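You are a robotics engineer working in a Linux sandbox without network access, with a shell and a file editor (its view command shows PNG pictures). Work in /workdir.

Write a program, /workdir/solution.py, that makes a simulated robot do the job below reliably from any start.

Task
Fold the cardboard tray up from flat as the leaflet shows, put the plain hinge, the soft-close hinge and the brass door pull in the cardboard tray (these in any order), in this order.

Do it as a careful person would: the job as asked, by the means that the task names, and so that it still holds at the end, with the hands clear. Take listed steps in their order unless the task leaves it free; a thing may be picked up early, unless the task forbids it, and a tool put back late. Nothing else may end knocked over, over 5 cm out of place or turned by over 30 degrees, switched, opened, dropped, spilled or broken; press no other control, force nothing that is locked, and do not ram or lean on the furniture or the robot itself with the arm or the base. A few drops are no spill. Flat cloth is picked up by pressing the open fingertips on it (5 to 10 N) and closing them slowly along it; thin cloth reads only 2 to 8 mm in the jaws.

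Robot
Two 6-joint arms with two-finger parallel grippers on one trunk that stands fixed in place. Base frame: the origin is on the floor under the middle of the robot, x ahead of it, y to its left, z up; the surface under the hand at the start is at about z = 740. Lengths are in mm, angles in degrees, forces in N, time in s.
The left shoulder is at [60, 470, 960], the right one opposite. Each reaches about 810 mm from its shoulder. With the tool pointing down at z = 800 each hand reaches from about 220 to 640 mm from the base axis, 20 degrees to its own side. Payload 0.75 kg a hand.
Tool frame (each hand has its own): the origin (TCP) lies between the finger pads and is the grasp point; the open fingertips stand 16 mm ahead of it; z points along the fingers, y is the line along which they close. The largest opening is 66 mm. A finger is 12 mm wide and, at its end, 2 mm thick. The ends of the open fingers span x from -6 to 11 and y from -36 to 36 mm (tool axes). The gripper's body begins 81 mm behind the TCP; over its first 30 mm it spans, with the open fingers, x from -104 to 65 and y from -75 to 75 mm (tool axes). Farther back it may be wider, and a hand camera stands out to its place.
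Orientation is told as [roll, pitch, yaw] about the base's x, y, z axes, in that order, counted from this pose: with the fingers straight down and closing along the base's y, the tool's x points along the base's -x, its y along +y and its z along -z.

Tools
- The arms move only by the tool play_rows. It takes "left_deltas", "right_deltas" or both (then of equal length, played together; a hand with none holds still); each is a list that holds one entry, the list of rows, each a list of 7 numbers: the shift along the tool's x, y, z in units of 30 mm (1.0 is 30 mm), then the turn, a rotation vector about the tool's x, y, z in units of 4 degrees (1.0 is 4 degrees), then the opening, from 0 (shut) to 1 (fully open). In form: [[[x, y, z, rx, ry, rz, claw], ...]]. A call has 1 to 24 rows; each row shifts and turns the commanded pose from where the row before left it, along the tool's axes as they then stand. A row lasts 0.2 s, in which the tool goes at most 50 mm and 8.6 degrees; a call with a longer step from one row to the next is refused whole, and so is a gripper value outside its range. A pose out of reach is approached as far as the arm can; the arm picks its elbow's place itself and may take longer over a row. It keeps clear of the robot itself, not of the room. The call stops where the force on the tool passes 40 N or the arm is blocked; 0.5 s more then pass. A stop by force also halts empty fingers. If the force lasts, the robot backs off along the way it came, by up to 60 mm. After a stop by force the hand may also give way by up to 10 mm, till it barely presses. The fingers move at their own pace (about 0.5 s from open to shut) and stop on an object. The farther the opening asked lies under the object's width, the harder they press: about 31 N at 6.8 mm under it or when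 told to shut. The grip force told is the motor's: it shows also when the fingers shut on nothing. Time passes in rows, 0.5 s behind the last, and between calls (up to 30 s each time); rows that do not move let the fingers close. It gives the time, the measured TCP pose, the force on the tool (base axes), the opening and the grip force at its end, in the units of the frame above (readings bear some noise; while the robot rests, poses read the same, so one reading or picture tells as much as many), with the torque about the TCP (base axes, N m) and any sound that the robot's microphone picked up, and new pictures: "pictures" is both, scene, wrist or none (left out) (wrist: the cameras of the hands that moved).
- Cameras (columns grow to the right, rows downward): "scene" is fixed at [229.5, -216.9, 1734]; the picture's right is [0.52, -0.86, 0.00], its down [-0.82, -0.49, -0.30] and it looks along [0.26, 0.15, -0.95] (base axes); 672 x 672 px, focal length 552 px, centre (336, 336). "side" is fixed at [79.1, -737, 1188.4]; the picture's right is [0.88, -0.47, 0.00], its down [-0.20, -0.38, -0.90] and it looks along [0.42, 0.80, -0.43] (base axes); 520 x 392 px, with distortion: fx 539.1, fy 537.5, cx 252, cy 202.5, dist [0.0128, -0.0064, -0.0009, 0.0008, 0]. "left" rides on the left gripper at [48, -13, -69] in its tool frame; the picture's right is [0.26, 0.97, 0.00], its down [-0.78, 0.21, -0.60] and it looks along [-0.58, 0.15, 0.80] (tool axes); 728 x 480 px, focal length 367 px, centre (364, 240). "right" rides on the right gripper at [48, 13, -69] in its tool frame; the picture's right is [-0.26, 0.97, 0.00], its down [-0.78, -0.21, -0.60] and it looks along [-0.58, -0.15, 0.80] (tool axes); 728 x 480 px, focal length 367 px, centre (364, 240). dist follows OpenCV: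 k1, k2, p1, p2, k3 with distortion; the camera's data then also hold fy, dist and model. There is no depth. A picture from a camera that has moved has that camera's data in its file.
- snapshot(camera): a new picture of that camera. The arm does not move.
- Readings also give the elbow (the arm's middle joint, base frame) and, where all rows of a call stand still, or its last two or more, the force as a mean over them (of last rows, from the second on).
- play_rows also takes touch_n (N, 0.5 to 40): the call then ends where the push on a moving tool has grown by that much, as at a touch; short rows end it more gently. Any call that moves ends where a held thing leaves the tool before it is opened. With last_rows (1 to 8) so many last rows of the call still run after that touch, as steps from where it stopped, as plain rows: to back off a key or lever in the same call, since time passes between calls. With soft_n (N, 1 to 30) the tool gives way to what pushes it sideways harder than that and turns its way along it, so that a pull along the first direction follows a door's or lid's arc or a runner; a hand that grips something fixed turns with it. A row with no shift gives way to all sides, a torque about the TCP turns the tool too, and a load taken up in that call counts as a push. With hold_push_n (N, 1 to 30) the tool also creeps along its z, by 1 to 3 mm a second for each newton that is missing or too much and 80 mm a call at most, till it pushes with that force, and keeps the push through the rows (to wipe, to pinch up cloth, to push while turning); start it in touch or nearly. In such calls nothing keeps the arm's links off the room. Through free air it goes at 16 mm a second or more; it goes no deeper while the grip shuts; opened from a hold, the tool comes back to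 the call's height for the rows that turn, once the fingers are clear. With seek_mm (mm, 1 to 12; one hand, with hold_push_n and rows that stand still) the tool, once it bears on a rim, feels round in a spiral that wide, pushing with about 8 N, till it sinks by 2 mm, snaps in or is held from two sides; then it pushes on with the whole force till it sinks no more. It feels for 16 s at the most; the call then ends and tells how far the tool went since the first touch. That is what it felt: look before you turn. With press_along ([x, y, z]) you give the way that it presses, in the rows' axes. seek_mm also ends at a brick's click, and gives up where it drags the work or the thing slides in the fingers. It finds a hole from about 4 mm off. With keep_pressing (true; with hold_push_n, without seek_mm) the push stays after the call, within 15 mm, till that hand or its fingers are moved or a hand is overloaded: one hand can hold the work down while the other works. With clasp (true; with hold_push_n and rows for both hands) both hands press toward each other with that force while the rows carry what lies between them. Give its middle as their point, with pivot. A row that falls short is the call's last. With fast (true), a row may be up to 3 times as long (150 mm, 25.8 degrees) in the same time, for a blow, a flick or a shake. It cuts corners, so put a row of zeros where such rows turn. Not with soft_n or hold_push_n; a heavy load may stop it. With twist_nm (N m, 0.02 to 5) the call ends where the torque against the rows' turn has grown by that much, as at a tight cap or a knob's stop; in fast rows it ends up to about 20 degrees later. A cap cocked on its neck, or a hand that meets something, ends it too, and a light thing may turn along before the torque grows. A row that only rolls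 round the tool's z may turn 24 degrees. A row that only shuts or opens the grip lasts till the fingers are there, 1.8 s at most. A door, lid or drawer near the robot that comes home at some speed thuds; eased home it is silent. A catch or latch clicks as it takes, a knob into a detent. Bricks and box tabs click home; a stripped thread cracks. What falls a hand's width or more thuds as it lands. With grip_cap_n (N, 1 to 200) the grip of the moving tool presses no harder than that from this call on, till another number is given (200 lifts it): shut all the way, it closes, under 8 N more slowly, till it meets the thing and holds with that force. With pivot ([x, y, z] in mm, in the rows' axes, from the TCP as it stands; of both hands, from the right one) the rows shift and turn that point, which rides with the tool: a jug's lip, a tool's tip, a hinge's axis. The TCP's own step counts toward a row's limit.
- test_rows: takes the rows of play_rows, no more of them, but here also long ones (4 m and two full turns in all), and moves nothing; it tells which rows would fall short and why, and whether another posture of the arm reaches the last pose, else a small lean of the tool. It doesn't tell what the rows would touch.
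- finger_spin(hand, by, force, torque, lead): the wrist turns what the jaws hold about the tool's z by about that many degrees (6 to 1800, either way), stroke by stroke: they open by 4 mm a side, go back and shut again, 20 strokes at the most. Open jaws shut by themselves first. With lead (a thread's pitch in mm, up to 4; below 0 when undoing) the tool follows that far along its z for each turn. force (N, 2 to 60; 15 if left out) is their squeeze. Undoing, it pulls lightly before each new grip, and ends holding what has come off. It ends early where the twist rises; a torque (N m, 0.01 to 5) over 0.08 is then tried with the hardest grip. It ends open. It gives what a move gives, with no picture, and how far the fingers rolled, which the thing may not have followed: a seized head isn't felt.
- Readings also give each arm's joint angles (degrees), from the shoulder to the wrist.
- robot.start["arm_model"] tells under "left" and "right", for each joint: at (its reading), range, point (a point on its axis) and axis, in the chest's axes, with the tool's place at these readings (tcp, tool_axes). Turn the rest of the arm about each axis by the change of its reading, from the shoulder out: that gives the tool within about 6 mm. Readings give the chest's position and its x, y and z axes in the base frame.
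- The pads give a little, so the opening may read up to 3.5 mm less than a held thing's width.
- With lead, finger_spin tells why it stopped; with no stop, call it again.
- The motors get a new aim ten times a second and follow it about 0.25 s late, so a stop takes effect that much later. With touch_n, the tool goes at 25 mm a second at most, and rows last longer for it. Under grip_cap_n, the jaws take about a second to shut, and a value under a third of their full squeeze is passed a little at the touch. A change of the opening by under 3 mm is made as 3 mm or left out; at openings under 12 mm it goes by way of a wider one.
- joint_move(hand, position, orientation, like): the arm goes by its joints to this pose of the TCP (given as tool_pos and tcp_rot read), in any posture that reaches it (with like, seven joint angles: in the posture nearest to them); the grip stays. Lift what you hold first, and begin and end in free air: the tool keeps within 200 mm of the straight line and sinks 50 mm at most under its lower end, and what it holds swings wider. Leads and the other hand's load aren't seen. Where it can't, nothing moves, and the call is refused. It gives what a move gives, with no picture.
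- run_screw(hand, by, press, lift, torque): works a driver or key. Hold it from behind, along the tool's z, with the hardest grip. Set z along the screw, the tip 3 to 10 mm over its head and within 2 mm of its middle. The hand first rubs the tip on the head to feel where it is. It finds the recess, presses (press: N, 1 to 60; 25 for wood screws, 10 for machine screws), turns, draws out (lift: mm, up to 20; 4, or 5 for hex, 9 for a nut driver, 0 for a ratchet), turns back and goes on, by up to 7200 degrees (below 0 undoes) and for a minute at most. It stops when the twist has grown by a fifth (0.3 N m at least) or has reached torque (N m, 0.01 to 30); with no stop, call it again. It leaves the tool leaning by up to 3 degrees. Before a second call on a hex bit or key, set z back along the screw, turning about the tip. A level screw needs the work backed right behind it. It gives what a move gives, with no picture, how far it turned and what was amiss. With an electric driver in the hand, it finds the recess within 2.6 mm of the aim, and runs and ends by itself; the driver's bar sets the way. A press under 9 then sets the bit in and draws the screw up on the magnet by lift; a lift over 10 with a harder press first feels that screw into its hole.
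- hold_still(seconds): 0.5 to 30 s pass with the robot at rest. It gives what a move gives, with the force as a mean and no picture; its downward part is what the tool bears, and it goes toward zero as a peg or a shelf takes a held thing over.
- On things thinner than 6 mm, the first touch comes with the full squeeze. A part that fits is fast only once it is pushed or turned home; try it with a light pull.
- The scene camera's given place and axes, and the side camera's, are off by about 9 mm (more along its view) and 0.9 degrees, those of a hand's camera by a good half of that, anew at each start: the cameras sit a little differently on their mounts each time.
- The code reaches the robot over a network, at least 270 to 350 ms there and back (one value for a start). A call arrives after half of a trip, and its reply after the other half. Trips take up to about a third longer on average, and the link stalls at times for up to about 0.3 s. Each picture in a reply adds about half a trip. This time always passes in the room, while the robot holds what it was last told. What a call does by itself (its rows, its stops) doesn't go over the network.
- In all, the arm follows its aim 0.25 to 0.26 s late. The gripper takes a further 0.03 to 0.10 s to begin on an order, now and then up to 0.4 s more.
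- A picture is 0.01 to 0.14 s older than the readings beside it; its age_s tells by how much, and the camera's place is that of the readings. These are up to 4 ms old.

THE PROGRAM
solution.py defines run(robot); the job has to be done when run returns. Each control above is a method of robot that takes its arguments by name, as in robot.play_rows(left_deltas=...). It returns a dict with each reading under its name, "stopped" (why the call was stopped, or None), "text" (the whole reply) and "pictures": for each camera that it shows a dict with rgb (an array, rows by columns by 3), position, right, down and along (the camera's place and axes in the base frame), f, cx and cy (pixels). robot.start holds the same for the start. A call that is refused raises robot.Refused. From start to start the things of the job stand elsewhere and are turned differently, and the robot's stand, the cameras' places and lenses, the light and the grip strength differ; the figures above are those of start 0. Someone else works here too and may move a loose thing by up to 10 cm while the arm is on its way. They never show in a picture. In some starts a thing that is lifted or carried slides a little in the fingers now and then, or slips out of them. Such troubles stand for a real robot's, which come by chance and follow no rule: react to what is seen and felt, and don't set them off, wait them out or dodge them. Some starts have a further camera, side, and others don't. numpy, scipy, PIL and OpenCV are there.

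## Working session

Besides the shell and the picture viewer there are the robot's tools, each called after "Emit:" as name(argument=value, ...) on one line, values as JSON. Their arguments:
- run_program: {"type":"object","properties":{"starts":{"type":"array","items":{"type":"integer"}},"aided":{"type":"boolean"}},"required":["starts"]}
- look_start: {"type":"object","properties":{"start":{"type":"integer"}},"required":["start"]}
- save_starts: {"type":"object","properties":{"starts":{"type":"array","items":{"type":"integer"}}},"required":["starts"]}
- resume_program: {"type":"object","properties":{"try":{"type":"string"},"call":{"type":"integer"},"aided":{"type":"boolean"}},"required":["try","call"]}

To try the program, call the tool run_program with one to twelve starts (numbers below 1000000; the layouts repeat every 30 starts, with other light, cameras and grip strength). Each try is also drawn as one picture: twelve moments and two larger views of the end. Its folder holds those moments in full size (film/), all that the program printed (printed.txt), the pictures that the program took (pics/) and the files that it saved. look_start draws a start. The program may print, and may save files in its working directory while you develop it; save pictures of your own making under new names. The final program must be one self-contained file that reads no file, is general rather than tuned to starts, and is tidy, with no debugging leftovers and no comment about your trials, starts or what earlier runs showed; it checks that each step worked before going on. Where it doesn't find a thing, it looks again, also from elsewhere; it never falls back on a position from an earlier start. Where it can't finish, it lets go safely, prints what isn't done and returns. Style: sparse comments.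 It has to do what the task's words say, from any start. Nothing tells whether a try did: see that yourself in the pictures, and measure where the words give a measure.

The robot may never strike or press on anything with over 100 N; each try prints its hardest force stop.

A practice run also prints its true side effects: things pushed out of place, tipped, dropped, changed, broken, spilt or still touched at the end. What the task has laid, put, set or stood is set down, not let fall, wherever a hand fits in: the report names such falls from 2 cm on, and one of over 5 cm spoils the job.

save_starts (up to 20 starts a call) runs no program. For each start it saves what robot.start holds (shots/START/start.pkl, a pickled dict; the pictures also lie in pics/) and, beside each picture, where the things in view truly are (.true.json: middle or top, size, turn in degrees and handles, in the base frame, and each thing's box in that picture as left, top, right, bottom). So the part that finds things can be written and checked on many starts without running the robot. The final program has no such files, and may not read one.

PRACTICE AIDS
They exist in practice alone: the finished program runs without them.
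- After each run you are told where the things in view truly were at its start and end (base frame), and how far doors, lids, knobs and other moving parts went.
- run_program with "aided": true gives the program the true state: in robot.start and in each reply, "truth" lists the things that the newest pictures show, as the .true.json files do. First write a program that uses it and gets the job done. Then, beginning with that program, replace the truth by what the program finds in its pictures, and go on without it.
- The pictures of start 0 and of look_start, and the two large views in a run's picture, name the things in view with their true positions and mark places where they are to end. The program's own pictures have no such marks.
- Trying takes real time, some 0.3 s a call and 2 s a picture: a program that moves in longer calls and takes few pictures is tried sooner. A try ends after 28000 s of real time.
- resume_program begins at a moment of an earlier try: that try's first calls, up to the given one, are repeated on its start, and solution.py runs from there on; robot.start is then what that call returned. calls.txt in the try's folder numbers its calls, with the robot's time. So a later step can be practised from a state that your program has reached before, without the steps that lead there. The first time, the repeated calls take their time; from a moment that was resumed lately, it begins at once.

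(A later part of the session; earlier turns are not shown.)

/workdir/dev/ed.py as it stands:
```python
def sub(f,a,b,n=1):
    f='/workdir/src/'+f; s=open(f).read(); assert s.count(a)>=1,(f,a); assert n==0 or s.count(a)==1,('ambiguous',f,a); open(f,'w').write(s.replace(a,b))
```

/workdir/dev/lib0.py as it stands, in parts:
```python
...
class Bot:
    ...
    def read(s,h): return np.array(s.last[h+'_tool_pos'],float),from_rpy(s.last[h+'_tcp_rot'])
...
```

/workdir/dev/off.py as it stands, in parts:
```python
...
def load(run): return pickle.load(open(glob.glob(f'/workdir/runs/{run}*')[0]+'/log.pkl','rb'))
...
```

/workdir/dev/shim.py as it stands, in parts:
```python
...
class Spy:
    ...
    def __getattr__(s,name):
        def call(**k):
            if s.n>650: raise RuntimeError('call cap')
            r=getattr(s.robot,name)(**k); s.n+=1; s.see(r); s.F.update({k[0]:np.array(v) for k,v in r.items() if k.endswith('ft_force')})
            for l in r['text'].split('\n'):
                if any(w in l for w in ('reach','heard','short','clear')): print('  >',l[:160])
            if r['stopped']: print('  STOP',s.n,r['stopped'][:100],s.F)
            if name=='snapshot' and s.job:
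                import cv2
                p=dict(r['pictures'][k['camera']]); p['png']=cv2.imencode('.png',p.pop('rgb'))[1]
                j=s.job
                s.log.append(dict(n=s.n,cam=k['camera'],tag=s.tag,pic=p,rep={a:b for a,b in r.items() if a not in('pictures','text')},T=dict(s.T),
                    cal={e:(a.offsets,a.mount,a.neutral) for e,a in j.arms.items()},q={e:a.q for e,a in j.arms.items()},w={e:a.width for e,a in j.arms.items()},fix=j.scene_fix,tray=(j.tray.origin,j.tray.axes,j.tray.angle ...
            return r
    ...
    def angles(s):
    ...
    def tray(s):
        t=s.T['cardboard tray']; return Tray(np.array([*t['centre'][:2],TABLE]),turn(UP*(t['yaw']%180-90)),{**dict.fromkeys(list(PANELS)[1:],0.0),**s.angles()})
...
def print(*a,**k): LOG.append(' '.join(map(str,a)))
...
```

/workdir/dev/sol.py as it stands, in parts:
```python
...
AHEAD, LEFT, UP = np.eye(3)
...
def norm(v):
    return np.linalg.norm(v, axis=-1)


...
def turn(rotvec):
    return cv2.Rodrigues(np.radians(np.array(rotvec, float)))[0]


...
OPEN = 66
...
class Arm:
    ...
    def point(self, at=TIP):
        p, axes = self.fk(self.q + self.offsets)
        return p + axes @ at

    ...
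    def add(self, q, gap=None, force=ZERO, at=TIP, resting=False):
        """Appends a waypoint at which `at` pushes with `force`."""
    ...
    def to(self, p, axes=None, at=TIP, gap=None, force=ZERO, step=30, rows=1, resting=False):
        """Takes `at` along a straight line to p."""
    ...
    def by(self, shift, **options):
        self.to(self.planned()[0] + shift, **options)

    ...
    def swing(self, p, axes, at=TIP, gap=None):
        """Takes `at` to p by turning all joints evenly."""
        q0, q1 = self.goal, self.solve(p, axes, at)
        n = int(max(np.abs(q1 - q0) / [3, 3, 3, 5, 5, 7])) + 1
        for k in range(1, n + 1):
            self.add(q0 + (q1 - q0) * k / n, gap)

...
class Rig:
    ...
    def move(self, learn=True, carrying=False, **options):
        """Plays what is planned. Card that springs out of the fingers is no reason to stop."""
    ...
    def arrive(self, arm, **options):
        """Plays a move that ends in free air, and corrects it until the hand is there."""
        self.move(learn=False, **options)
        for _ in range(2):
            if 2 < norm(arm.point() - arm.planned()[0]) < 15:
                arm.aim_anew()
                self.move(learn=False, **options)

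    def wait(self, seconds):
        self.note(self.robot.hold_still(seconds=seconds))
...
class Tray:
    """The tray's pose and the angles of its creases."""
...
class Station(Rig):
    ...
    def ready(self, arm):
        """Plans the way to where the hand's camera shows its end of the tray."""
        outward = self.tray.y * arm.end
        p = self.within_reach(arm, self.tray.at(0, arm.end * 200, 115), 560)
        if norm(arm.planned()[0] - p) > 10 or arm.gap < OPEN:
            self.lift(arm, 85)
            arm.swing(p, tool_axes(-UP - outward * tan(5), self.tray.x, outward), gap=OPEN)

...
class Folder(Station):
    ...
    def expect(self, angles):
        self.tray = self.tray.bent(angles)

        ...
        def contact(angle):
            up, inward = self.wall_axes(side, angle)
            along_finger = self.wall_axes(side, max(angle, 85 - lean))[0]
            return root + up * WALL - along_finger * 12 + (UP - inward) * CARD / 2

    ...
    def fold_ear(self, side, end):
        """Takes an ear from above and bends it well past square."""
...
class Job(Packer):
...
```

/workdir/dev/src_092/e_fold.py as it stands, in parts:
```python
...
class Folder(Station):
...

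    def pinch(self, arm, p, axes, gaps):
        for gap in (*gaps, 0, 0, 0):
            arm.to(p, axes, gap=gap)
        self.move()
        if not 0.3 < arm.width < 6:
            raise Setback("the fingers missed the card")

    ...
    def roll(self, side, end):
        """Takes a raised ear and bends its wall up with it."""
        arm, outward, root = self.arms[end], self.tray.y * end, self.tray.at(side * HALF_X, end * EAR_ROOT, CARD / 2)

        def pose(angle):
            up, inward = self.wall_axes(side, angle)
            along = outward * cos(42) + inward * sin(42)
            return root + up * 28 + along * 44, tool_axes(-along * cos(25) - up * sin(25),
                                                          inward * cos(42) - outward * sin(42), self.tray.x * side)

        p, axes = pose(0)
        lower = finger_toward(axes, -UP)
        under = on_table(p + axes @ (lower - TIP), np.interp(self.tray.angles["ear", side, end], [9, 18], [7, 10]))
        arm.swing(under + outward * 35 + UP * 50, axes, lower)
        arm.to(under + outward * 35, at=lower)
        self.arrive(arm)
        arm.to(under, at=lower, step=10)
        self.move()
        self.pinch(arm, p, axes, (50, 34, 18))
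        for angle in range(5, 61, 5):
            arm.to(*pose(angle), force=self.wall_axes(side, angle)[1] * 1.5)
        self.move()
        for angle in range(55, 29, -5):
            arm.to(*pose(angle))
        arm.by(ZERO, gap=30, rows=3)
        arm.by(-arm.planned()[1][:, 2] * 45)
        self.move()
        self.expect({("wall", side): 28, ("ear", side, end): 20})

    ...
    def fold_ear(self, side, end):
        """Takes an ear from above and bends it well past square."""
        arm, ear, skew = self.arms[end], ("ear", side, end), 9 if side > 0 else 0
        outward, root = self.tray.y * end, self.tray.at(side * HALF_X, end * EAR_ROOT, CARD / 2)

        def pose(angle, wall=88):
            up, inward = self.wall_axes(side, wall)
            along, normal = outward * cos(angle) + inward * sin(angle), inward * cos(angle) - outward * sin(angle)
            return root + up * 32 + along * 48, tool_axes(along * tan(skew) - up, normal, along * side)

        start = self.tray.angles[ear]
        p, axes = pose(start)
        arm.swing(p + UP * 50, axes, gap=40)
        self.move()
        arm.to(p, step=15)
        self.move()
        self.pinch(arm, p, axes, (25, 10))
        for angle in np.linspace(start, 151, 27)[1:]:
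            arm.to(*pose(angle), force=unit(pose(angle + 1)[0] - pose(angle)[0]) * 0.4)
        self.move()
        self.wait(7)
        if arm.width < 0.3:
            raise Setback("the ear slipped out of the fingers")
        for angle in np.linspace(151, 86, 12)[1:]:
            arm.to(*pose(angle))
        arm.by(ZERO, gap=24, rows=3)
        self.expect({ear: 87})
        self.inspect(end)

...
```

```bash
cd /workdir/runs; for r in 093*; do echo "### $r"; grep -v "^locate\|stock\|seen\|take\|held" $r/log.txt | sed -n '/start_wall(1, -1) True/,/fold_ears/p' | cut -c1-190; done
```

```text
### 093_start1006
== m141 start_wall(1, -1) True
look+1 143 s0.94 [-2.6 -1.   0.4] 0.1 w-21/21 w+22/20 e-+10/10
look+1 146 s0.97 [-2.6 -1.   0.8] 0.2 w-21/21 w+21/20 e-+10/10
  * 148 f [-37.   63.3  24.8] [-36.9  65.   23.1] h [ 14.7 -70.8   3.4] {'l': array([-9. ,  8.6,  8.6]), 'r': array([-0.7,  0.7, 14.4])}
look+1 151 s0.90 [-3.2 -0.6  0.9] -0.2 w-84/86 w+21/20 e-+-4/-3
== m153 raise_wall(-1, 1) True
look-1 155 s0.99 [-3.1 -1.6 -0.1] -0.1 w-85/86 w+20/20 e---5/-5 e+-7/8
look-1 158 s0.99 [-3.3 -1.5  0.2] -0.0 w-85/86 w+20/20 e---5/-5 e+-7/8
  * 160 f [ 41.2 -64.4  27.8] [ 35.5 -65.   20.7] h [-16.   73.    2.6] {'l': array([-2.9,  1.3, 17.5]), 'r': array([ 2.3, -0.2,  9.2])}
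  * 161 f [ 38.6 -64.3  23.5] [ 32.  -65.3  16.4] h [-15.9  73.    2.6] {'l': array([-2.8,  1.3, 17.7]), 'r': array([ 6.9,  2. , 10.3])}
look-1 164 s0.88 [-3.9 -1.9  0.2] 0.0 w-85/86 w+87/90 e---4/-5 e+--9/-8
== m166 raise_wall(1, -1) True
look+1 168 s0.93 [-2.  -1.   0.4] -0.1 w-85/86 w+87/89 e-+-4/-3 e++-14/-14
look+1 171 s0.94 [-2.  -1.   0.7] -0.0 w-85/86 w+87/89 e-+-4/-3 e++-14/-14
look+1 181 s0.91 [-3.2 -1.4  0.4] -0.1 w-85/88 w+88/89 e-+87/88 e++-14/-14
look+1 191 s0.93 [-1.1 -0.4  0. ] 0.6 w-85/88 w+86/88 e-+87/88 e++87/89
== m193 fold_ears(1,) True
### 093_start1016
== m119 start_wall(1, -1) True
look+1 121 s0.93 [-2.5  0.2  0.6] -0.7 w-21/21 w+20/20 e-+9/10
look+1 124 s0.97 [-2.8  0.2  1. ] -0.7 w-21/21 w+20/20 e-+9/10
  * 126 f [-35.4  63.3  26.8] [-36.9  65.   23.1] h [ 14.2 -71.7   3.8] {'l': array([-9.8,  8. ,  8.4]), 'r': array([-3. , -1.1, 17.3])}
look+1 129 s0.84 [-0.9 -0.2  1.1] 0.1 w-85/87 w+20/20 e-+-4/-3
== m131 raise_wall(-1, 1) True
look-1 133 s0.98 [-0.7  0.8  0.5] -0.1 w-85/87 w+19/20 e---9/-8 e+-7/8
look-1 136 s0.98 [-0.8  0.7  0.5] -0.1 w-85/87 w+20/20 e---9/-8 e+-6/8
  * 138 f [ 42.2 -66.9  25.8] [ 35.5 -65.   20.7] h [-18.7  71.8   3.3] {'l': array([-6.6,  4.9, 20.8]), 'r': array([7.4, 2.2, 7.9])}
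  * 139 f [ 40.3 -66.7  23. ] [ 31.4 -63.9  17.6] h [-18.6  71.8   3.2] {'l': array([-6.9,  5.2, 20.3]), 'r': array([ 6.3,  0.7, 10.2])}
look-1 142 s0.88 [ 0.2 -0.1  0.2] -0.8 w-85/87 w+88/90 e---9/-8 e+--13/-37
== m144 raise_wall(1, -1) True
look+1 146 s0.89 [-2.1 -0.   0.6] -0.6 w-85/87 w+88/90 e-+-4/-3 e++-17/-17
look+1 149 s0.89 [-2.2 -0.   0.5] -0.6 w-85/87 w+88/90 e-+-4/-3 e++-17/-17
look+1 159 s0.86 [-2.1  0.5  0.3] -0.5 w-85/88 w+88/90 e-+87/90 e++-17/-16
look+1 169 s0.89 [-0.5  0.5  0.6] -0.0 w-85/88 w+86/88 e-+87/90 e++87/88
== m171 fold_ears(1,) True
### 093_start1025
== m141 start_wall(1, -1) True
look+1 143 s0.99 [-3.1  3.9  0.4] -0.5 w-21/21 w+20/20 e-+9/10
look+1 146 s0.98 [-3.3  3.9  0.6] -0.5 w-21/21 w+20/20 e-+9/10
  * 148 f [-36.   64.8  27.2] [-36.9  65.   23.1] h [ 14.6 -71.6   3.5] {'l': array([-9. ,  8.3,  9.2]), 'r': array([-3.7, -1.9, 16.9])}
look+1 151 s0.97 [-3.6  2.9  0.7] -0.8 w-85/87 w+20/20 e-+-4/-3
== m153 raise_wall(-1, 1) True
look-1 155 s0.98 [-3.1  3.4  0. ] 0.1 w-86/87 w+20/20 e---10/-10 e+-6/8
look-1 158 s0.99 [-3.2  3.4  0.1] 0.2 w-86/87 w+20/20 e---10/-10 e+-6/8
  * 160 f [ 42.5 -65.2  26. ] [ 35.5 -65.   20.7] h [-16.3  73.1   3.4] {'l': array([-0.8,  0.1, 18.6]), 'r': array([7.1, 1. , 9.2])}
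  * 161 f [ 40.9 -65.   23.8] [ 31.2 -64.9  17.4] h [-16.3  73.1   3.4] {'l': array([-1.9,  0.4, 18.4]), 'r': array([9.5, 3.4, 7.3])}
  * 162 f [ 40.  -65.6  23.6] [ 28.  -64.8  15.6] h [-16.4  72.9   3.4] {'l': array([-1.8,  1.7, 20.3]), 'r': array([13.7,  6.4,  1.6])}
look-1 165 s0.87 [-1.1  2.7  0.2] -0.6 w-86/87 w+86/88 e---10/-10 e+--6/-6
== m167 raise_wall(1, -1) True
look+1 169 s0.90 [-2.5  3.4  0.2] -0.3 w-85/87 w+86/88 e-+-4/-3 e++-12/-12
look+1 172 s0.89 [-2.4  3.5  0.3] -0.3 w-85/87 w+86/88 e-+-3/-3 e++-12/-12
look+1 182 s0.88 [-3.1  3.7  0.3] -0.3 w-85/88 w+86/88 e-+87/88 e++-12/-12
look+1 192 s0.89 [-4.2  4.2  0.1] -0.6 w-84/88 w+87/88 e-+87/88 e++87/90
== m194 fold_ears(1,) True
```

```bash
cd /workdir/dev; python3 - <<'E'
from ed import sub
sub('e_fold.py',"""        for _ in range(2):
            lag = contact(angle) - arm.point(at)
            if 6 < norm(lag) < 25:
                arm.by(lag * 0.6, force=push, step=2)
                self.move()
""","")
E
cat > o43.py <<'E'
from sol import *
import pickle
np.set_printoptions(precision=1,suppress=True,linewidth=200)
st=pickle.load(open('/workdir/shots/0/start.pkl','rb'))
class R: start=st
for (x,y,yaw) in ((402,0,-7.5),(402,0,-18),(402,0,3),(380,0,-7.5),(425,0,-7.5)):
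  out=[]
  for side in (-1,1):
   for end in (1,-1):
    for start in (-3,-20,-40):
        j=Job(R); j.tray=Tray(np.array([x,y,740.]),turn(UP*yaw)); j.expect({('ear',side,end):start})
        arm=j.arms[end]; qs=[]
        j.move=lambda **k:None; j.wait=lambda s:None; j.inspect=lambda *a:None; add=arm.add
        def add2(q,*a,**k): qs.append(q); add(q,*a,**k)
        j.ready(arm); arm.add=add2; arm.width=2
        try: j.fold_ear(side,end); Q=np.array(qs); out.append(f'{side:+d}{end:+d}@{start}:{min(map(joint_margin,Q)):.0f}')
        except Setback: out.append(f'{side:+d}{end:+d}@{start}:X')
  print((x,y,yaw),*out)
E
python3 build.py; python3 o43.py; grep -B12 -A3 "close_end" ../runs/093_start1006/log.txt | grep -v "^locate" | cut -c1-170 | tail -32; grep -n "" ../runs/092_start1006/calls.txt | awk 'NR>225 && NR<300' | tr '\n' ';' | sed 's/ s play_rows/p/g; s/ s snapshot/S/g; s/ s hold_still/H/g; s/[0-9]*://g'
```

```text
(402, 0, -7.5) -1+1@-3:28 -1+1@-20:22 -1+1@-40:-1 -1-1@-3:19 -1-1@-20:-0 -1-1@-40:X +1+1@-3:11 +1+1@-20:11 +1+1@-40:11 +1-1@-3:19 +1-1@-20:19 +1-1@-40:19
(402, 0, -18) -1+1@-3:27 -1+1@-20:27 -1+1@-40:15 -1-1@-3:4 -1-1@-20:X -1-1@-40:X +1+1@-3:2 +1+1@-20:2 +1+1@-40:X +1-1@-3:24 +1-1@-20:24 +1-1@-40:24
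(402, 0, 3) -1+1@-3:26 -1+1@-20:7 -1+1@-40:X -1-1@-3:28 -1-1@-20:15 -1-1@-40:X +1+1@-3:17 +1+1@-20:17 +1+1@-40:17 +1-1@-3:14 +1-1@-20:14 +1-1@-40:14
(380, 0, -7.5) -1+1@-3:30 -1+1@-20:19 -1+1@-40:X -1-1@-3:16 -1-1@-20:X -1-1@-40:X +1+1@-3:16 +1+1@-20:16 +1+1@-40:16 +1-1@-3:23 +1-1@-20:23 +1-1@-40:23
(425, 0, -7.5) -1+1@-3:25 -1+1@-20:25 -1+1@-40:2 -1-1@-3:22 -1-1@-20:3 -1-1@-40:X +1+1@-3:5 +1+1@-20:5 +1+1@-40:4 +1-1@-3:15 +1-1@-20:15 +1-1@-40:15
look-1 195 s0.95 [-5.4 -1.7  0.1] 0.9 w-85/86 w+85/88 e---4/-5 e+--8/-8
look-1 198 s0.95 [-4.8 -2.3  0.3] 0.7 w-85/86 w+85/88 e---4/-5 e+--8/-8
look-1 208 s0.96 [-5.2 -2.2  0.3] 0.8 w-85/88 w+85/88 e--87/89 e+--8/-8
look-1 218 s0.96 [-4.  -1.4  0.1] -0.2 w-85/88 w+87/89 e--87/89 e+-88/90
== m220 fold_ears(-1,) True
look+1 222 s0.89 [-2.4 -0.4  0.2] 0.3 w-85/87 w+88/89 e-+87/88 e++87/89
look+1 225 s1.00 [-2.6 -0.6 -0.1] 0.3 w-85/87 w+87/89 e-+87/88 e++88/89
look+1 233 s1.00 [-2.5 -0.8 -0.6] 0.4 w-85/87 w+88/89 e-+87/88 e++88/89 i+21/20
look+1 240 s0.98 [-2.8 -0.3 -0. ] 0.2 w-84/87 w+87/89 e-+87/90 e++88/90 o+40/42 t+11/2 i+61/65
  STOP 243 stopped in row 17 (left hand): the held thing left the tool; the commanded pose is now the measured  {'l': array([ 3.4, -3.1,  0.6]), 'r': array([-3.1, -4.2,  
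  > heard: click, click
look+1 258 s0.89 [-1.9 -1.8 -0.3] 0.3 w-86/87 w+87/89 e-+87/90 e++88/90 o+90/90 t+88/88 i+92/92
== m258 close_end(1,) True
look-1 260 s1.00 [-4.4 -1.7 -0.8] 0.5 w-86/87 w+87/89 e--87/89 e+-87/90
look-1 263 s0.99 [-4.2 -1.9 -0.4] 0.4 w-85/87 w+87/89 e--87/89 e+-88/90
look-1 271 s0.96 [-5.  -0.9 -0.9] 0.4 w-86/87 w+87/89 e--87/89 e+-88/90 i-20/19
look-1 278 s0.99 [-3.1 -0.1 -0.3] 0.4 w-87/87 w+86/89 e--87/89 e+-88/90 o-50/49 i-66/66
  > heard: click, click
look-1 293 s0.98 [-4.5 -1.4 -0.7] 0.5 w-88/89 w+87/89 e--87/90 e+-87/90 o-89/90 t-88/87 i-92/92
== m293 close_end(-1,) True
GIVEUP enough
226 643.9p;227 647.0p;228 651.9H;229 655.7p;230 660.9p;231 661.4S;232 667.9p;233 673.6p;234 678.7p;235 679.8p;236 682.3p;237 684.2p;238 690.0p;239 692.7p;240 693.1S;241 694.7p;242 695.9p;243 697.0p;244 700.3p;245 703.5p;246 706.4p;247 712.1p;248 714.4p;249 714.7S;250 720.1p;251 720.5S;252 726.5p;253 726.8S;254 733.4p;255 733.9S;256 741.4p;257 743.3p;258 744.8p;259 748.0p;260 750.4p;261 756.2p;262 757.8p;263 758.2S;264 765.9p;265 767.7p;266 769.1p;267 771.0p;268 773.3p;269 779.1p;270 780.9p;271 781.2S;272 788.8p;273 790.5p;274 792.0p;275 793.3p;276 795.7p;277 801.4p;278 803.1p;279 803.5S;280 810.3p;281 810.7S;282 816.2p;283 816.6S;284 821.9p;285 822.3S;286 824.3p;287 826.1p;288 826.6S;289 832.6p;290 835.5p;291 839.0p;292 844.0p;293 845.9p;294 847.8p;295 853.5p;296 855.9p;297 856.3S;298 857.9p;299 861.4p;
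```

```bash
cd /workdir/dev; python3 - <<'E'
from ed import sub
sub('e_fold.py',"""        start = self.tray.angles[ear]
        p, axes = pose(start)
        arm.swing(p + UP * 50, axes, gap=40)
        self.move()
        arm.to(p, step=15)
        self.move()
        self.pinch(arm, p, axes, (25, 10))
""","""        # Raising a wall can leave its ears splayed, so the fingers come down a little to the outside.
        start = max(self.tray.angles[ear], -3)
        (p, axes), astride = pose(start), pose(start - 15)[0]
        arm.swing(astride + UP * 50, axes, gap=OPEN)
        self.move()
        arm.to(astride, step=15)
        self.move()
        self.pinch(arm, p, axes)
""")
sub('e_fold.py',"self.pinch(arm, p, axes, (50, 34, 18))","self.pinch(arm, p, axes)")
sub('e_fold.py',"""    def pinch(self, arm, p, axes, gaps):
        for gap in (*gaps, 0, 0, 0):""","""    def pinch(self, arm, p, axes):
        for gap in (50, 34, 18, 0, 0, 0):""")
E
python3 - <<'E'
s=open('shim.py').read()
s=s.replace("if r['stopped']: print('  STOP',s.n,r['stopped'][:100],s.F)","if r['stopped']: print('  STOP',s.n,r['stopped'][:100],[f'{f.name}:{f.lineno}' for f in traceback.extract_stack()[-8:-3]],s.F)")
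open('shim.py','w').write(s)
E
python3 build.py shim
```

```text
(no output)
```

Emit:
run_program(starts=[1046,1055,1036,1040,1041,1043,1044,1047], aided=true)

```text
start 1046: the program ran to its end; ended at 968 s after 338 calls; force stops 0; side effects: none; picture: runs/094_start1046/film.png
truly, at the start (base frame, mm): cardboard tray middle [368.0, -124.0, 741.0], turned 100.0 degrees; plain hinge middle [417.0, -429.0, 750.0], turned 133.0 degrees; cardboard tray inside top [364.0, -125.0, 742.0], turned 100.0 degrees; soft-close hinge middle [616.0, -349.0, 754.0], turned 18.0 degrees; brass door pull middle [561.0, 311.0, 754.0], turned 139.0 degrees; cardboard tray right outer wall middle [346.0, 6.0, 741.0], turned to 0.0 degrees (shut 90.0, open 0.0); cardboard tray right wall top middle [341.0, 34.0, 741.0], turned to 0.0 degrees (shut 90.0, open 0.0); cardboard tray right inner wall middle [337.0, 61.0, 741.0], turned to 0.0 degrees (shut 90.0, open 0.0); cardboard tray right front ear middle [440.0, 25.0, 741.0], turned to 0.0 degrees (shut 90.0, open 0.0); cardboard tray right back ear middle [251.0, -7.0, 741.0], turned to 0.0 degrees (shut 90.0, open 0.0); cardboard tray front wall middle [464.0, -108.0, 741.0], turned to 0.0 degrees (shut 90.0, open 0.0); cardboard tray back wall middle [272.0, -140.0, 741.0], turned to 0.0 degrees (shut 90.0, open 0.0); cardboard tray left inner wall middle [399.0, -310.0, 741.0], turned to 0.0 degrees (shut 90.0, open 0.0); cardboard tray left wall top middle [394.0, -282.0, 741.0], turned to 0.0 degrees (shut 90.0, open 0.0); cardboard tray left outer wall middle [390.0, -254.0, 741.0], turned to 0.0 degrees (shut 90.0, open 0.0); cardboard tray left back ear middle [296.0, -273.0, 741.0],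 turned to 0.0 degrees (shut 90.0, open 0.0)
truly, at the end (base frame, mm): cardboard tray middle [401.0, -2.0, 741.0], turned 81.0 degrees; plain hinge middle [398.0, -53.0, 752.0], turned 171.0 degrees; cardboard tray inside top [397.0, -2.0, 742.0], turned 81.0 degrees; soft-close hinge middle [411.0, 47.0, 756.0], turned -13.0 degrees; brass door pull middle [404.0, -3.0, 756.0], turned 171.0 degrees
truly, parts that move: cardboard tray right outer wall turns from 90 (shut) to 0 (open) degrees: 0 at the start, -0.1 to 90.5 on the way, 89.5 at the end; cardboard tray right wall top turns from 90 (shut) to 0 (open) degrees: 0 at the start, -0.1 to 98.1 on the way, 93.1 at the end; cardboard tray right inner wall turns from 90 (shut) to 0 (open) degrees: 0 at the start, 0 to 107.4 on the way, 86.1 at the end; cardboard tray right front ear turns from 90 (shut) to 0 (open) degrees: 0 at the start, -9.2 to 151.7 on the way, 89.6 at the end; cardboard tray right back ear turns from 90 (shut) to 0 (open) degrees: 0 at the start, -20.9 to 151.5 on the way, 89.6 at the end; cardboard tray front wall turns from 90 (shut) to 0 (open) degrees: 0 at the start, 0 to 142.2 on the way, 89.2 at the end; cardboard tray back wall turns from 90 (shut) to 0 (open) degrees: 0 at the start, 0 to 145.8 on the way, 89.2 at the end; cardboard tray left inner wall turns from 90 (shut) to 0 (open) degrees: 0 at the start, 0 to 130.4 on the way, 91.3 at the end
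DONE 338

start 1055: the program ran to its end; ended at 1032 s after 381 calls; force stops 0; side effects: none; picture: runs/094_start1055/film.png
truly, at the start (base frame, mm): cardboard tray middle [465.0, 70.0, 741.0], turned -110.0 degrees; plain hinge middle [409.0, -273.0, 750.0], turned -69.0 degrees; cardboard tray inside top [468.0, 69.0, 742.0], turned -110.0 degrees; soft-close hinge middle [527.0, -347.0, 754.0], turned 103.0 degrees; brass door pull middle [671.0, 287.0, 754.0], turned -2.0 degrees; cardboard tray right inner wall middle [400.0, -106.0, 741.0], turned to 0.0 degrees (shut 90.0, open 0.0); cardboard tray right wall top middle [409.0, -80.0, 741.0], turned to 0.0 degrees (shut 90.0, open 0.0); cardboard tray right outer wall middle [419.0, -54.0, 741.0], turned to 0.0 degrees (shut 90.0, open 0.0); cardboard tray right back ear middle [508.0, -90.0, 741.0], turned to 0.0 degrees (shut 90.0, open 0.0); cardboard tray right front ear middle [328.0, -23.0, 741.0], turned to 0.0 degrees (shut 90.0, open 0.0); cardboard tray front wall middle [374.0, 104.0, 741.0], turned to 0.0 degrees (shut 90.0, open 0.0); cardboard tray left front ear middle [422.0, 230.0, 741.0], turned to 0.0 degrees (shut 90.0, open 0.0); cardboard tray back wall middle [556.0, 37.0, 741.0], turned to -0.0 degrees (shut 90.0, open 0.0); cardboard tray left outer wall middle [510.0, 194.0, 741.0], turned to 0.0 degrees (shut 90.0, open 0.0); cardboard tray left wall top middle [520.0, 221.0, 741.0], turned to 0.0 degrees (shut 90.0, open 0.0); cardboard tray left inner wall middle [530.0, 247.0, 741.0], turned to 0.0 degrees (shut 90.0, open 0.0)
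truly, at the end (base frame, mm): cardboard tray middle [407.0, 3.0, 741.0], turned -100.0 degrees; plain hinge middle [419.0, 54.0, 752.0], turned -12.0 degrees; cardboard tray inside top [411.0, 2.0, 742.0], turned -100.0 degrees; soft-close hinge middle [399.0, -45.0, 756.0], turned 170.0 degrees; brass door pull middle [409.0, 5.0, 756.0], turned -10.0 degrees
truly, parts that move: cardboard tray right inner wall turns from 90 (shut) to 0 (open) degrees: 0 at the start, 0 to 137.8 on the way, 91.8 at the end; cardboard tray right wall top turns from 90 (shut) to 0 (open) degrees: 0 at the start, -0.1 to 88.8 on the way, 87.4 at the end; cardboard tray right outer wall turns from 90 (shut) to 0 (open) degrees: 0 at the start, -0.1 to 90.5 on the way, 89.5 at the end; cardboard tray right back ear turns from 90 (shut) to 0 (open) degrees: 0 at the start, -20.1 to 150.9 on the way, 89.6 at the end; cardboard tray right front ear turns from 90 (shut) to 0 (open) degrees: 0 at the start, -27.3 to 151.1 on the way, 89.6 at the end; cardboard tray front wall turns from 90 (shut) to 0 (open) degrees: 0 at the start, 0 to 148.7 on the way, 89.2 at the end; cardboard tray left front ear turns from 90 (shut) to 0 (open) degrees: 0 at the start, -27.8 to 151.1 on the way, 89.6 at the end; cardboard tray back wall turns from 90 (shut) to 0 (open) degrees: -0 at the start, -0.1 to 145.5 on the way, 89.2 at the end
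DONE 381

start 1036: the program ran to its end; ended at 1071 s after 377 calls; force stops 1, the hardest at 40 N; side effects: none; picture: runs/094_start1036/film.png
truly, at the start (base frame, mm): cardboard tray middle [499.0, 50.0, 741.0], turned 70.0 degrees; plain hinge middle [457.0, -346.0, 750.0], turned -137.0 degrees; cardboard tray inside top [495.0, 52.0, 742.0], turned 70.0 degrees; soft-close hinge middle [634.0, -267.0, 754.0], turned -138.0 degrees; brass door pull middle [406.0, 280.0, 754.0], turned -169.0 degrees; cardboard tray left back ear middle [362.0, -43.0, 741.0], turned to 0.0 degrees (shut 90.0, open 0.0); cardboard tray left inner wall middle [433.0, -126.0, 741.0], turned to 0.0 degrees (shut 90.0, open 0.0); cardboard tray left wall top middle [442.0, -100.0, 741.0], turned to 0.0 degrees (shut 90.0, open 0.0); cardboard tray back wall middle [408.0, 84.0, 741.0], turned to 0.0 degrees (shut 90.0, open 0.0); cardboard tray left outer wall middle [452.0, -73.0, 741.0], turned to 0.0 degrees (shut 90.0, open 0.0); cardboard tray right back ear middle [456.0, 211.0, 741.0], turned to 0.0 degrees (shut 90.0, open 0.0); cardboard tray left front ear middle [541.0, -110.0, 741.0], turned to 0.0 degrees (shut 90.0, open 0.0); cardboard tray right outer wall middle [545.0, 174.0, 741.0], turned to 0.0 degrees (shut 90.0, open 0.0); cardboard tray right wall top middle [555.0, 201.0, 741.0], turned to 0.0 degrees (shut 90.0, open 0.0); cardboard tray right inner wall middle [565.0, 227.0, 741.0], turned to 0.0 degrees (shut 90.0, open 0.0); cardboard tray front wall middle [590.0, 16.0, 741.0], turned to 0.0 degrees (shut 90.0, open 0.0)
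truly, at the end (base frame, mm): cardboard tray middle [401.0, 5.0, 741.0], turned 79.0 degrees; plain hinge middle [393.0, -45.0, 752.0], turned 169.0 degrees; cardboard tray inside top [397.0, 5.0, 742.0], turned 79.0 degrees; soft-close hinge middle [410.0, 52.0, 756.0], turned 169.0 degrees; brass door pull middle [401.0, 4.0, 756.0], turned 169.0 degrees
truly, parts that move: cardboard tray left back ear turns from 90 (shut) to 0 (open) degrees: 0 at the start, -27.7 to 151.3 on the way, 89.6 at the end; cardboard tray left inner wall turns from 90 (shut) to 0 (open) degrees: 0 at the start, 0 to 108.1 on the way, 84.7 at the end; cardboard tray left wall top turns from 90 (shut) to 0 (open) degrees: 0 at the start, -0.1 to 95.8 on the way, 94.5 at the end; cardboard tray back wall turns from 90 (shut) to 0 (open) degrees: 0 at the start, 0 to 149.9 on the way, 89.3 at the end; cardboard tray left outer wall turns from 90 (shut) to 0 (open) degrees: 0 at the start, -0.1 to 90.5 on the way, 89.5 at the end; cardboard tray right back ear turns from 90 (shut) to 0 (open) degrees: 0 at the start, -29.1 to 150.2 on the way, 89.6 at the end; cardboard tray left front ear turns from 90 (shut) to 0 (open) degrees: 0 at the start, -21.4 to 150.7 on the way, 89.6 at the end; cardboard tray right outer wall turns from 90 (shut) to 0 (open) degrees: 0 at the start, -0.1 to 90.5 on the way, 89.5 at the end
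  STOP 151 stopped in row 20 (right hand): the force on the tool passed its limit at 40 N (the readings are fr
raise_wall: stopped in row 20 (right hand): the force on the tool passed its limit at 40 N (the readings are f
DONE 377

start 1040: the program ran to its end; ended at 944 s after 349 calls; force stops 0; side effects: none; picture: runs/094_start1040/film.png
truly, at the start (base frame, mm): cardboard tray middle [414.0, 4.0, 741.0], turned -128.0 degrees; plain hinge middle [403.0, -423.0, 750.0], turned -154.0 degrees; cardboard tray inside top [417.0, 2.0, 742.0], turned -128.0 degrees; soft-close hinge middle [494.0, -300.0, 754.0], turned -158.0 degrees; brass door pull middle [345.0, 301.0, 754.0], turned 3.0 degrees; cardboard tray front wall middle [338.0, 65.0, 741.0], turned to 0.0 degrees (shut 90.0, open 0.0); cardboard tray right back ear middle [405.0, -161.0, 741.0], turned to 0.0 degrees (shut 90.0, open 0.0); cardboard tray right inner wall middle [297.0, -143.0, 741.0], turned to 0.0 degrees (shut 90.0, open 0.0); cardboard tray left front ear middle [423.0, 170.0, 741.0], turned to 0.0 degrees (shut 90.0, open 0.0); cardboard tray right wall top middle [314.0, -121.0, 741.0], turned to 0.0 degrees (shut 90.0, open 0.0); cardboard tray right outer wall middle [332.0, -99.0, 741.0], turned to 0.0 degrees (shut 90.0, open 0.0); cardboard tray right front ear middle [255.0, -42.0, 741.0], turned to 0.0 degrees (shut 90.0, open 0.0); cardboard tray left outer wall middle [496.0, 108.0, 741.0], turned to 0.0 degrees (shut 90.0, open 0.0); cardboard tray left wall top middle [513.0, 130.0, 741.0], turned to 0.0 degrees (shut 90.0, open 0.0); cardboard tray back wall middle [490.0, -56.0, 741.0], turned to 0.0 degrees (shut 90.0, open 0.0);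 cardboard tray left inner wall middle [530.0, 152.0, 741.0], turned to 0.0 degrees (shut 90.0, open 0.0)
truly, at the end (base frame, mm): cardboard tray middle [400.0, -6.0, 741.0], turned -97.0 degrees; plain hinge middle [390.0, -56.0, 752.0], turned 173.0 degrees; cardboard tray inside top [404.0, -6.0, 742.0], turned -97.0 degrees; soft-close hinge middle [401.0, 43.0, 756.0], turned 174.0 degrees; brass door pull middle [402.0, -3.0, 756.0], turned -7.0 degrees
truly, parts that move: cardboard tray front wall turns from 90 (shut) to 0 (open) degrees: 0 at the start, 0 to 147.7 on the way, 89.2 at the end; cardboard tray right back ear turns from 90 (shut) to 0 (open) degrees: 0 at the start, -21.5 to 150.8 on the way, 89.6 at the end; cardboard tray right inner wall turns from 90 (shut) to 0 (open) degrees: 0 at the start, 0 to 128.9 on the way, 92.8 at the end; cardboard tray left front ear turns from 90 (shut) to 0 (open) degrees: 0 at the start, -25 to 150.4 on the way, 89.6 at the end; cardboard tray right wall top turns from 90 (shut) to 0 (open) degrees: 0 at the start, -0.1 to 87.8 on the way, 86.4 at the end; cardboard tray right outer wall turns from 90 (shut) to 0 (open) degrees: 0 at the start, -0.1 to 90.5 on the way, 89.5 at the end; cardboard tray right front ear turns from 90 (shut) to 0 (open) degrees: 0 at the start, -24.3 to 151.3 on the way, 89.6 at the end; cardboard tray left outer wall turns from 90 (shut) to 0 (open) degrees: 0 at the start, -0.1 to 90.5 on the way, 89.5 at the end
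DONE 349

start 1041: the program ran to its end; ended at 991 s after 360 calls; force stops 0; side effects: none; picture: runs/094_start1041/film.png
truly, at the start (base frame, mm): cardboard tray middle [496.0, 96.0, 741.0], turned -119.0 degrees; plain hinge middle [406.0, -265.0, 750.0], turned -105.0 degrees; cardboard tray inside top [499.0, 94.0, 742.0], turned -119.0 degrees; soft-close hinge middle [649.0, -162.0, 754.0], turned 89.0 degrees; brass door pull middle [368.0, 345.0, 754.0], turned -32.0 degrees; cardboard tray front wall middle [411.0, 143.0, 741.0], turned to 0.0 degrees (shut 90.0, open 0.0); cardboard tray right inner wall middle [405.0, -69.0, 741.0], turned to 0.0 degrees (shut 90.0, open 0.0); cardboard tray left front ear middle [478.0, 260.0, 741.0], turned to 0.0 degrees (shut 90.0, open 0.0); cardboard tray right wall top middle [418.0, -45.0, 741.0], turned to 0.0 degrees (shut 90.0, open 0.0); cardboard tray right outer wall middle [432.0, -20.0, 741.0], turned to 0.0 degrees (shut 90.0, open 0.0); cardboard tray right back ear middle [514.0, -69.0, 741.0], turned to 0.0 degrees (shut 90.0, open 0.0); cardboard tray left outer wall middle [560.0, 211.0, 741.0], turned to 0.0 degrees (shut 90.0, open 0.0); cardboard tray left wall top middle [573.0, 236.0, 741.0], turned to 0.0 degrees (shut 90.0, open 0.0); cardboard tray right front ear middle [347.0, 24.0, 741.0], turned to 0.0 degrees (shut 90.0, open 0.0); cardboard tray left inner wall middle [587.0, 260.0, 741.0], turned to 0.0 degrees (shut 90.0, open 0.0); cardboard tray left back ear middle [645.0, 168.0, 741.0], turned to 0.0 degrees (shut 90.0, open 0.0)
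truly, at the end (base frame, mm): cardboard tray middle [400.0, 5.0, 741.0], turned -100.0 degrees; plain hinge middle [389.0, -45.0, 752.0], turned 170.0 degrees; cardboard tray inside top [404.0, 4.0, 742.0], turned -100.0 degrees; soft-close hinge middle [406.0, 51.0, 756.0], turned -11.0 degrees; brass door pull middle [400.0, 5.0, 756.0], turned -10.0 degrees
truly, parts that move: cardboard tray front wall turns from 90 (shut) to 0 (open) degrees: 0 at the start, 0 to 147.4 on the way, 89.3 at the end; cardboard tray right inner wall turns from 90 (shut) to 0 (open) degrees: 0 at the start, 0 to 131.2 on the way, 92.3 at the end; cardboard tray left front ear turns from 90 (shut) to 0 (open) degrees: 0 at the start, -24.1 to 151.2 on the way, 89.6 at the end; cardboard tray right wall top turns from 90 (shut) to 0 (open) degrees: 0 at the start, -0.1 to 88.3 on the way, 86.9 at the end; cardboard tray right outer wall turns from 90 (shut) to 0 (open) degrees: 0 at the start, -0.1 to 90.5 on the way, 89.5 at the end; cardboard tray right back ear turns from 90 (shut) to 0 (open) degrees: 0 at the start, -22.2 to 150.5 on the way, 89.6 at the end; cardboard tray left outer wall turns from 90 (shut) to 0 (open) degrees: 0 at the start, -0.1 to 90.5 on the way, 89.5 at the end; cardboard tray left wall top turns from 90 (shut) to 0 (open) degrees: 0 at the start, -0.1 to 88.9 on the way, 87.2 at the end
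DONE 360

start 1043: the program ran to its end; ended at 925 s after 335 calls; force stops 0; side effects: none; picture: runs/094_start1043/film.png
truly, at the start (base frame, mm): cardboard tray middle [482.0, 45.0, 741.0], turned 69.0 degrees; plain hinge middle [408.0, -333.0, 750.0], turned 156.0 degrees; cardboard tray inside top [478.0, 46.0, 742.0], turned 69.0 degrees; soft-close hinge middle [542.0, -381.0, 754.0], turned -155.0 degrees; brass door pull middle [402.0, 422.0, 754.0], turned 15.0 degrees; cardboard tray back wall middle [391.0, 80.0, 741.0], turned to 0.0 degrees (shut 90.0, open 0.0); cardboard tray left back ear middle [344.0, -46.0, 741.0], turned to 0.0 degrees (shut 90.0, open 0.0); cardboard tray right back ear middle [442.0, 206.0, 741.0], turned to 0.0 degrees (shut 90.0, open 0.0); cardboard tray left outer wall middle [434.0, -78.0, 741.0], turned to 0.0 degrees (shut 90.0, open 0.0); cardboard tray left wall top middle [424.0, -104.0, 741.0], turned to 0.0 degrees (shut 90.0, open 0.0); cardboard tray right outer wall middle [530.0, 168.0, 741.0], turned to 0.0 degrees (shut 90.0, open 0.0); cardboard tray left inner wall middle [414.0, -130.0, 741.0], turned to 0.0 degrees (shut 90.0, open 0.0); cardboard tray right wall top middle [540.0, 195.0, 741.0], turned to 0.0 degrees (shut 90.0, open 0.0); cardboard tray front wall middle [573.0, 10.0, 741.0], turned to 0.0 degrees (shut 90.0, open 0.0); cardboard tray right inner wall middle [550.0, 221.0, 741.0], turned to 0.0 degrees (shut 90.0, open 0.0); cardboard tray left front ear middle [522.0, -115.0, 741.0], turned to 0.0 degrees (shut 90.0, open 0.0)
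truly, at the end (base frame, mm): cardboard tray middle [403.0, -1.0, 741.0], turned 79.0 degrees; plain hinge middle [411.0, 50.0, 752.0], turned 169.0 degrees; cardboard tray inside top [399.0, 0.0, 742.0], turned 79.0 degrees; soft-close hinge middle [393.0, -49.0, 756.0], turned 168.0 degrees; brass door pull middle [406.0, 1.0, 756.0], turned -11.0 degrees
truly, parts that move: cardboard tray back wall turns from 90 (shut) to 0 (open) degrees: 0 at the start, 0 to 149.1 on the way, 89.3 at the end; cardboard tray left back ear turns from 90 (shut) to 0 (open) degrees: 0 at the start, -27.7 to 151.3 on the way, 89.6 at the end; cardboard tray right back ear turns from 90 (shut) to 0 (open) degrees: 0 at the start, -27.7 to 150.9 on the way, 89.6 at the end; cardboard tray left outer wall turns from 90 (shut) to 0 (open) degrees: 0 at the start, -0.1 to 90.5 on the way, 89.5 at the end; cardboard tray left wall top turns from 90 (shut) to 0 (open) degrees: 0 at the start, -0.2 to 87.7 on the way, 86.3 at the end; cardboard tray right outer wall turns from 90 (shut) to 0 (open) degrees: 0 at the start, -0.1 to 90.5 on the way, 89.5 at the end; cardboard tray left inner wall turns from 90 (shut) to 0 (open) degrees: 0 at the start, 0 to 130.8 on the way, 92.9 at the end; cardboard tray right wall top turns from 90 (shut) to 0 (open) degrees: 0 at the start, -0.1 to 89.4 on the way, 87.7 at the end
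DONE 335

start 1044: the program ran to its end; ended at 1041 s after 383 calls; force stops 0; side effects: none; picture: runs/094_start1044/film.png
truly, at the start (base frame, mm): cardboard tray middle [489.0, -72.0, 741.0], turned -92.0 degrees; plain hinge middle [467.0, -331.0, 750.0], turned 129.0 degrees; cardboard tray inside top [493.0, -73.0, 742.0], turned -92.0 degrees; soft-close hinge middle [722.0, -201.0, 754.0], turned 41.0 degrees; brass door pull middle [439.0, 322.0, 754.0], turned -58.0 degrees; cardboard tray right front ear middle [389.0, -204.0, 741.0], turned to 0.0 degrees (shut 90.0, open 0.0); cardboard tray right outer wall middle [484.0, -204.0, 741.0], turned to 0.0 degrees (shut 90.0, open 0.0); cardboard tray right wall top middle [483.0, -233.0, 741.0], turned to 0.0 degrees (shut 90.0, open 0.0); cardboard tray right inner wall middle [482.0, -260.0, 741.0], turned to 0.0 degrees (shut 90.0, open 0.0); cardboard tray front wall middle [392.0, -69.0, 741.0], turned to 0.0 degrees (shut 90.0, open 0.0); cardboard tray left front ear middle [399.0, 66.0, 741.0], turned to 0.0 degrees (shut 90.0, open 0.0); cardboard tray left inner wall middle [497.0, 116.0, 741.0], turned to 0.0 degrees (shut 90.0, open 0.0); cardboard tray left wall top middle [496.0, 88.0, 741.0], turned to 0.0 degrees (shut 90.0, open 0.0); cardboard tray left outer wall middle [495.0, 59.0, 741.0], turned to 0.0 degrees (shut 90.0, open 0.0); cardboard tray right back ear middle [580.0, -211.0, 741.0], turned to 0.0 degrees (shut 90.0, open 0.0); cardboard tray back wall middle [587.0, -76.0, 741.0], turned to 0.0 degrees (shut 90.0, open 0.0)
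truly, at the end (base frame, mm): cardboard tray middle [407.0, 5.0, 741.0], turned -99.0 degrees; plain hinge middle [399.0, -43.0, 752.0], turned 171.0 degrees; cardboard tray inside top [411.0, 5.0, 742.0], turned -99.0 degrees; soft-close hinge middle [418.0, 51.0, 756.0], turned -9.0 degrees; brass door pull middle [411.0, 3.0, 756.0], turned -10.0 degrees
truly, parts that move: cardboard tray right front ear turns from 90 (shut) to 0 (open) degrees: 0 at the start, -23.3 to 150.9 on the way, 89.6 at the end; cardboard tray right outer wall turns from 90 (shut) to 0 (open) degrees: 0 at the start, -0.1 to 90.5 on the way, 89.5 at the end; cardboard tray right wall top turns from 90 (shut) to 0 (open) degrees: 0 at the start, -0.1 to 88 on the way, 86.6 at the end; cardboard tray right inner wall turns from 90 (shut) to 0 (open) degrees: 0 at the start, 0 to 130.9 on the way, 92.6 at the end; cardboard tray front wall turns from 90 (shut) to 0 (open) degrees: 0 at the start, 0 to 147.3 on the way, 89.3 at the end; cardboard tray left front ear turns from 90 (shut) to 0 (open) degrees: 0 at the start, -24.1 to 150.6 on the way, 89.6 at the end; cardboard tray left inner wall turns from 90 (shut) to 0 (open) degrees: 0 at the start, 0 to 107.4 on the way, 89.6 at the end; cardboard tray left wall top turns from 90 (shut) to 0 (open) degrees: 0 at the start, 0 to 91.1 on the way, 89.6 at the end
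pack: stopped in row 5 (right hand): the held thing left the tool
DONE 383

start 1047: the program ran to its end; ended at 953 s after 350 calls; force stops 0; side effects: none; picture: runs/094_start1047/film.png
truly, at the start (base frame, mm): cardboard tray middle [426.0, -88.0, 741.0], turned 105.0 degrees; plain hinge middle [349.0, -348.0, 750.0], turned -56.0 degrees; cardboard tray inside top [422.0, -89.0, 742.0], turned 105.0 degrees; soft-close hinge middle [532.0, -454.0, 754.0], turned 99.0 degrees; brass door pull middle [477.0, 390.0, 754.0], turned 2.0 degrees; cardboard tray right inner wall middle [377.0, 94.0, 741.0], turned to 0.0 degrees (shut 90.0, open 0.0); cardboard tray right wall top middle [384.0, 67.0, 741.0], turned to 0.0 degrees (shut 90.0, open 0.0); cardboard tray right outer wall middle [391.0, 39.0, 741.0], turned to 0.0 degrees (shut 90.0, open 0.0); cardboard tray right back ear middle [298.0, 18.0, 741.0], turned to 0.0 degrees (shut 90.0, open 0.0); cardboard tray left inner wall middle [474.0, -270.0, 741.0], turned to 0.0 degrees (shut 90.0, open 0.0); cardboard tray left back ear middle [368.0, -243.0, 741.0], turned to 0.0 degrees (shut 90.0, open 0.0); cardboard tray left wall top middle [467.0, -243.0, 741.0], turned to 0.0 degrees (shut 90.0, open 0.0); cardboard tray left outer wall middle [460.0, -216.0, 741.0], turned to 0.0 degrees (shut 90.0, open 0.0); cardboard tray right front ear middle [483.0, 67.0, 741.0], turned to 0.0 degrees (shut 90.0, open 0.0); cardboard tray left front ear middle [553.0, -194.0, 741.0], turned to 0.0 degrees (shut 90.0, open 0.0); cardboard tray back wall middle [332.0, -113.0, 741.0], turned to 0.0 degrees (shut 90.0, open 0.0)
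truly, at the end (base frame, mm): cardboard tray middle [405.0, 5.0, 741.0], turned 80.0 degrees; plain hinge middle [397.0, -44.0, 752.0], turned -9.0 degrees; cardboard tray inside top [401.0, 5.0, 742.0], turned 80.0 degrees; soft-close hinge middle [412.0, 54.0, 756.0], turned 169.0 degrees; brass door pull middle [406.0, 8.0, 756.0], turned -10.0 degrees
truly, parts that move: cardboard tray right inner wall turns from 90 (shut) to 0 (open) degrees: 0 at the start, 0 to 128.5 on the way, 90.6 at the end; cardboard tray right wall top turns from 90 (shut) to 0 (open) degrees: 0 at the start, -0.2 to 90.3 on the way, 88.6 at the end; cardboard tray right outer wall turns from 90 (shut) to 0 (open) degrees: 0 at the start, -0.1 to 90.5 on the way, 89.5 at the end; cardboard tray right back ear turns from 90 (shut) to 0 (open) degrees: 0 at the start, -21.5 to 151 on the way, 89.6 at the end; cardboard tray left inner wall turns from 90 (shut) to 0 (open) degrees: 0 at the start, 0 to 132 on the way, 89.1 at the end; cardboard tray left back ear turns from 90 (shut) to 0 (open) degrees: 0 at the start, -19.4 to 151.5 on the way, 89.6 at the end; cardboard tray left wall top turns from 90 (shut) to 0 (open) degrees: 0 at the start, -0.1 to 91.5 on the way, 90.1 at the end; cardboard tray left outer wall turns from 90 (shut) to 0 (open) degrees: 0 at the start, -0.1 to 90.5 on the way, 89.5 at the end
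make_room: the fingers hold nothing
DONE 350
```

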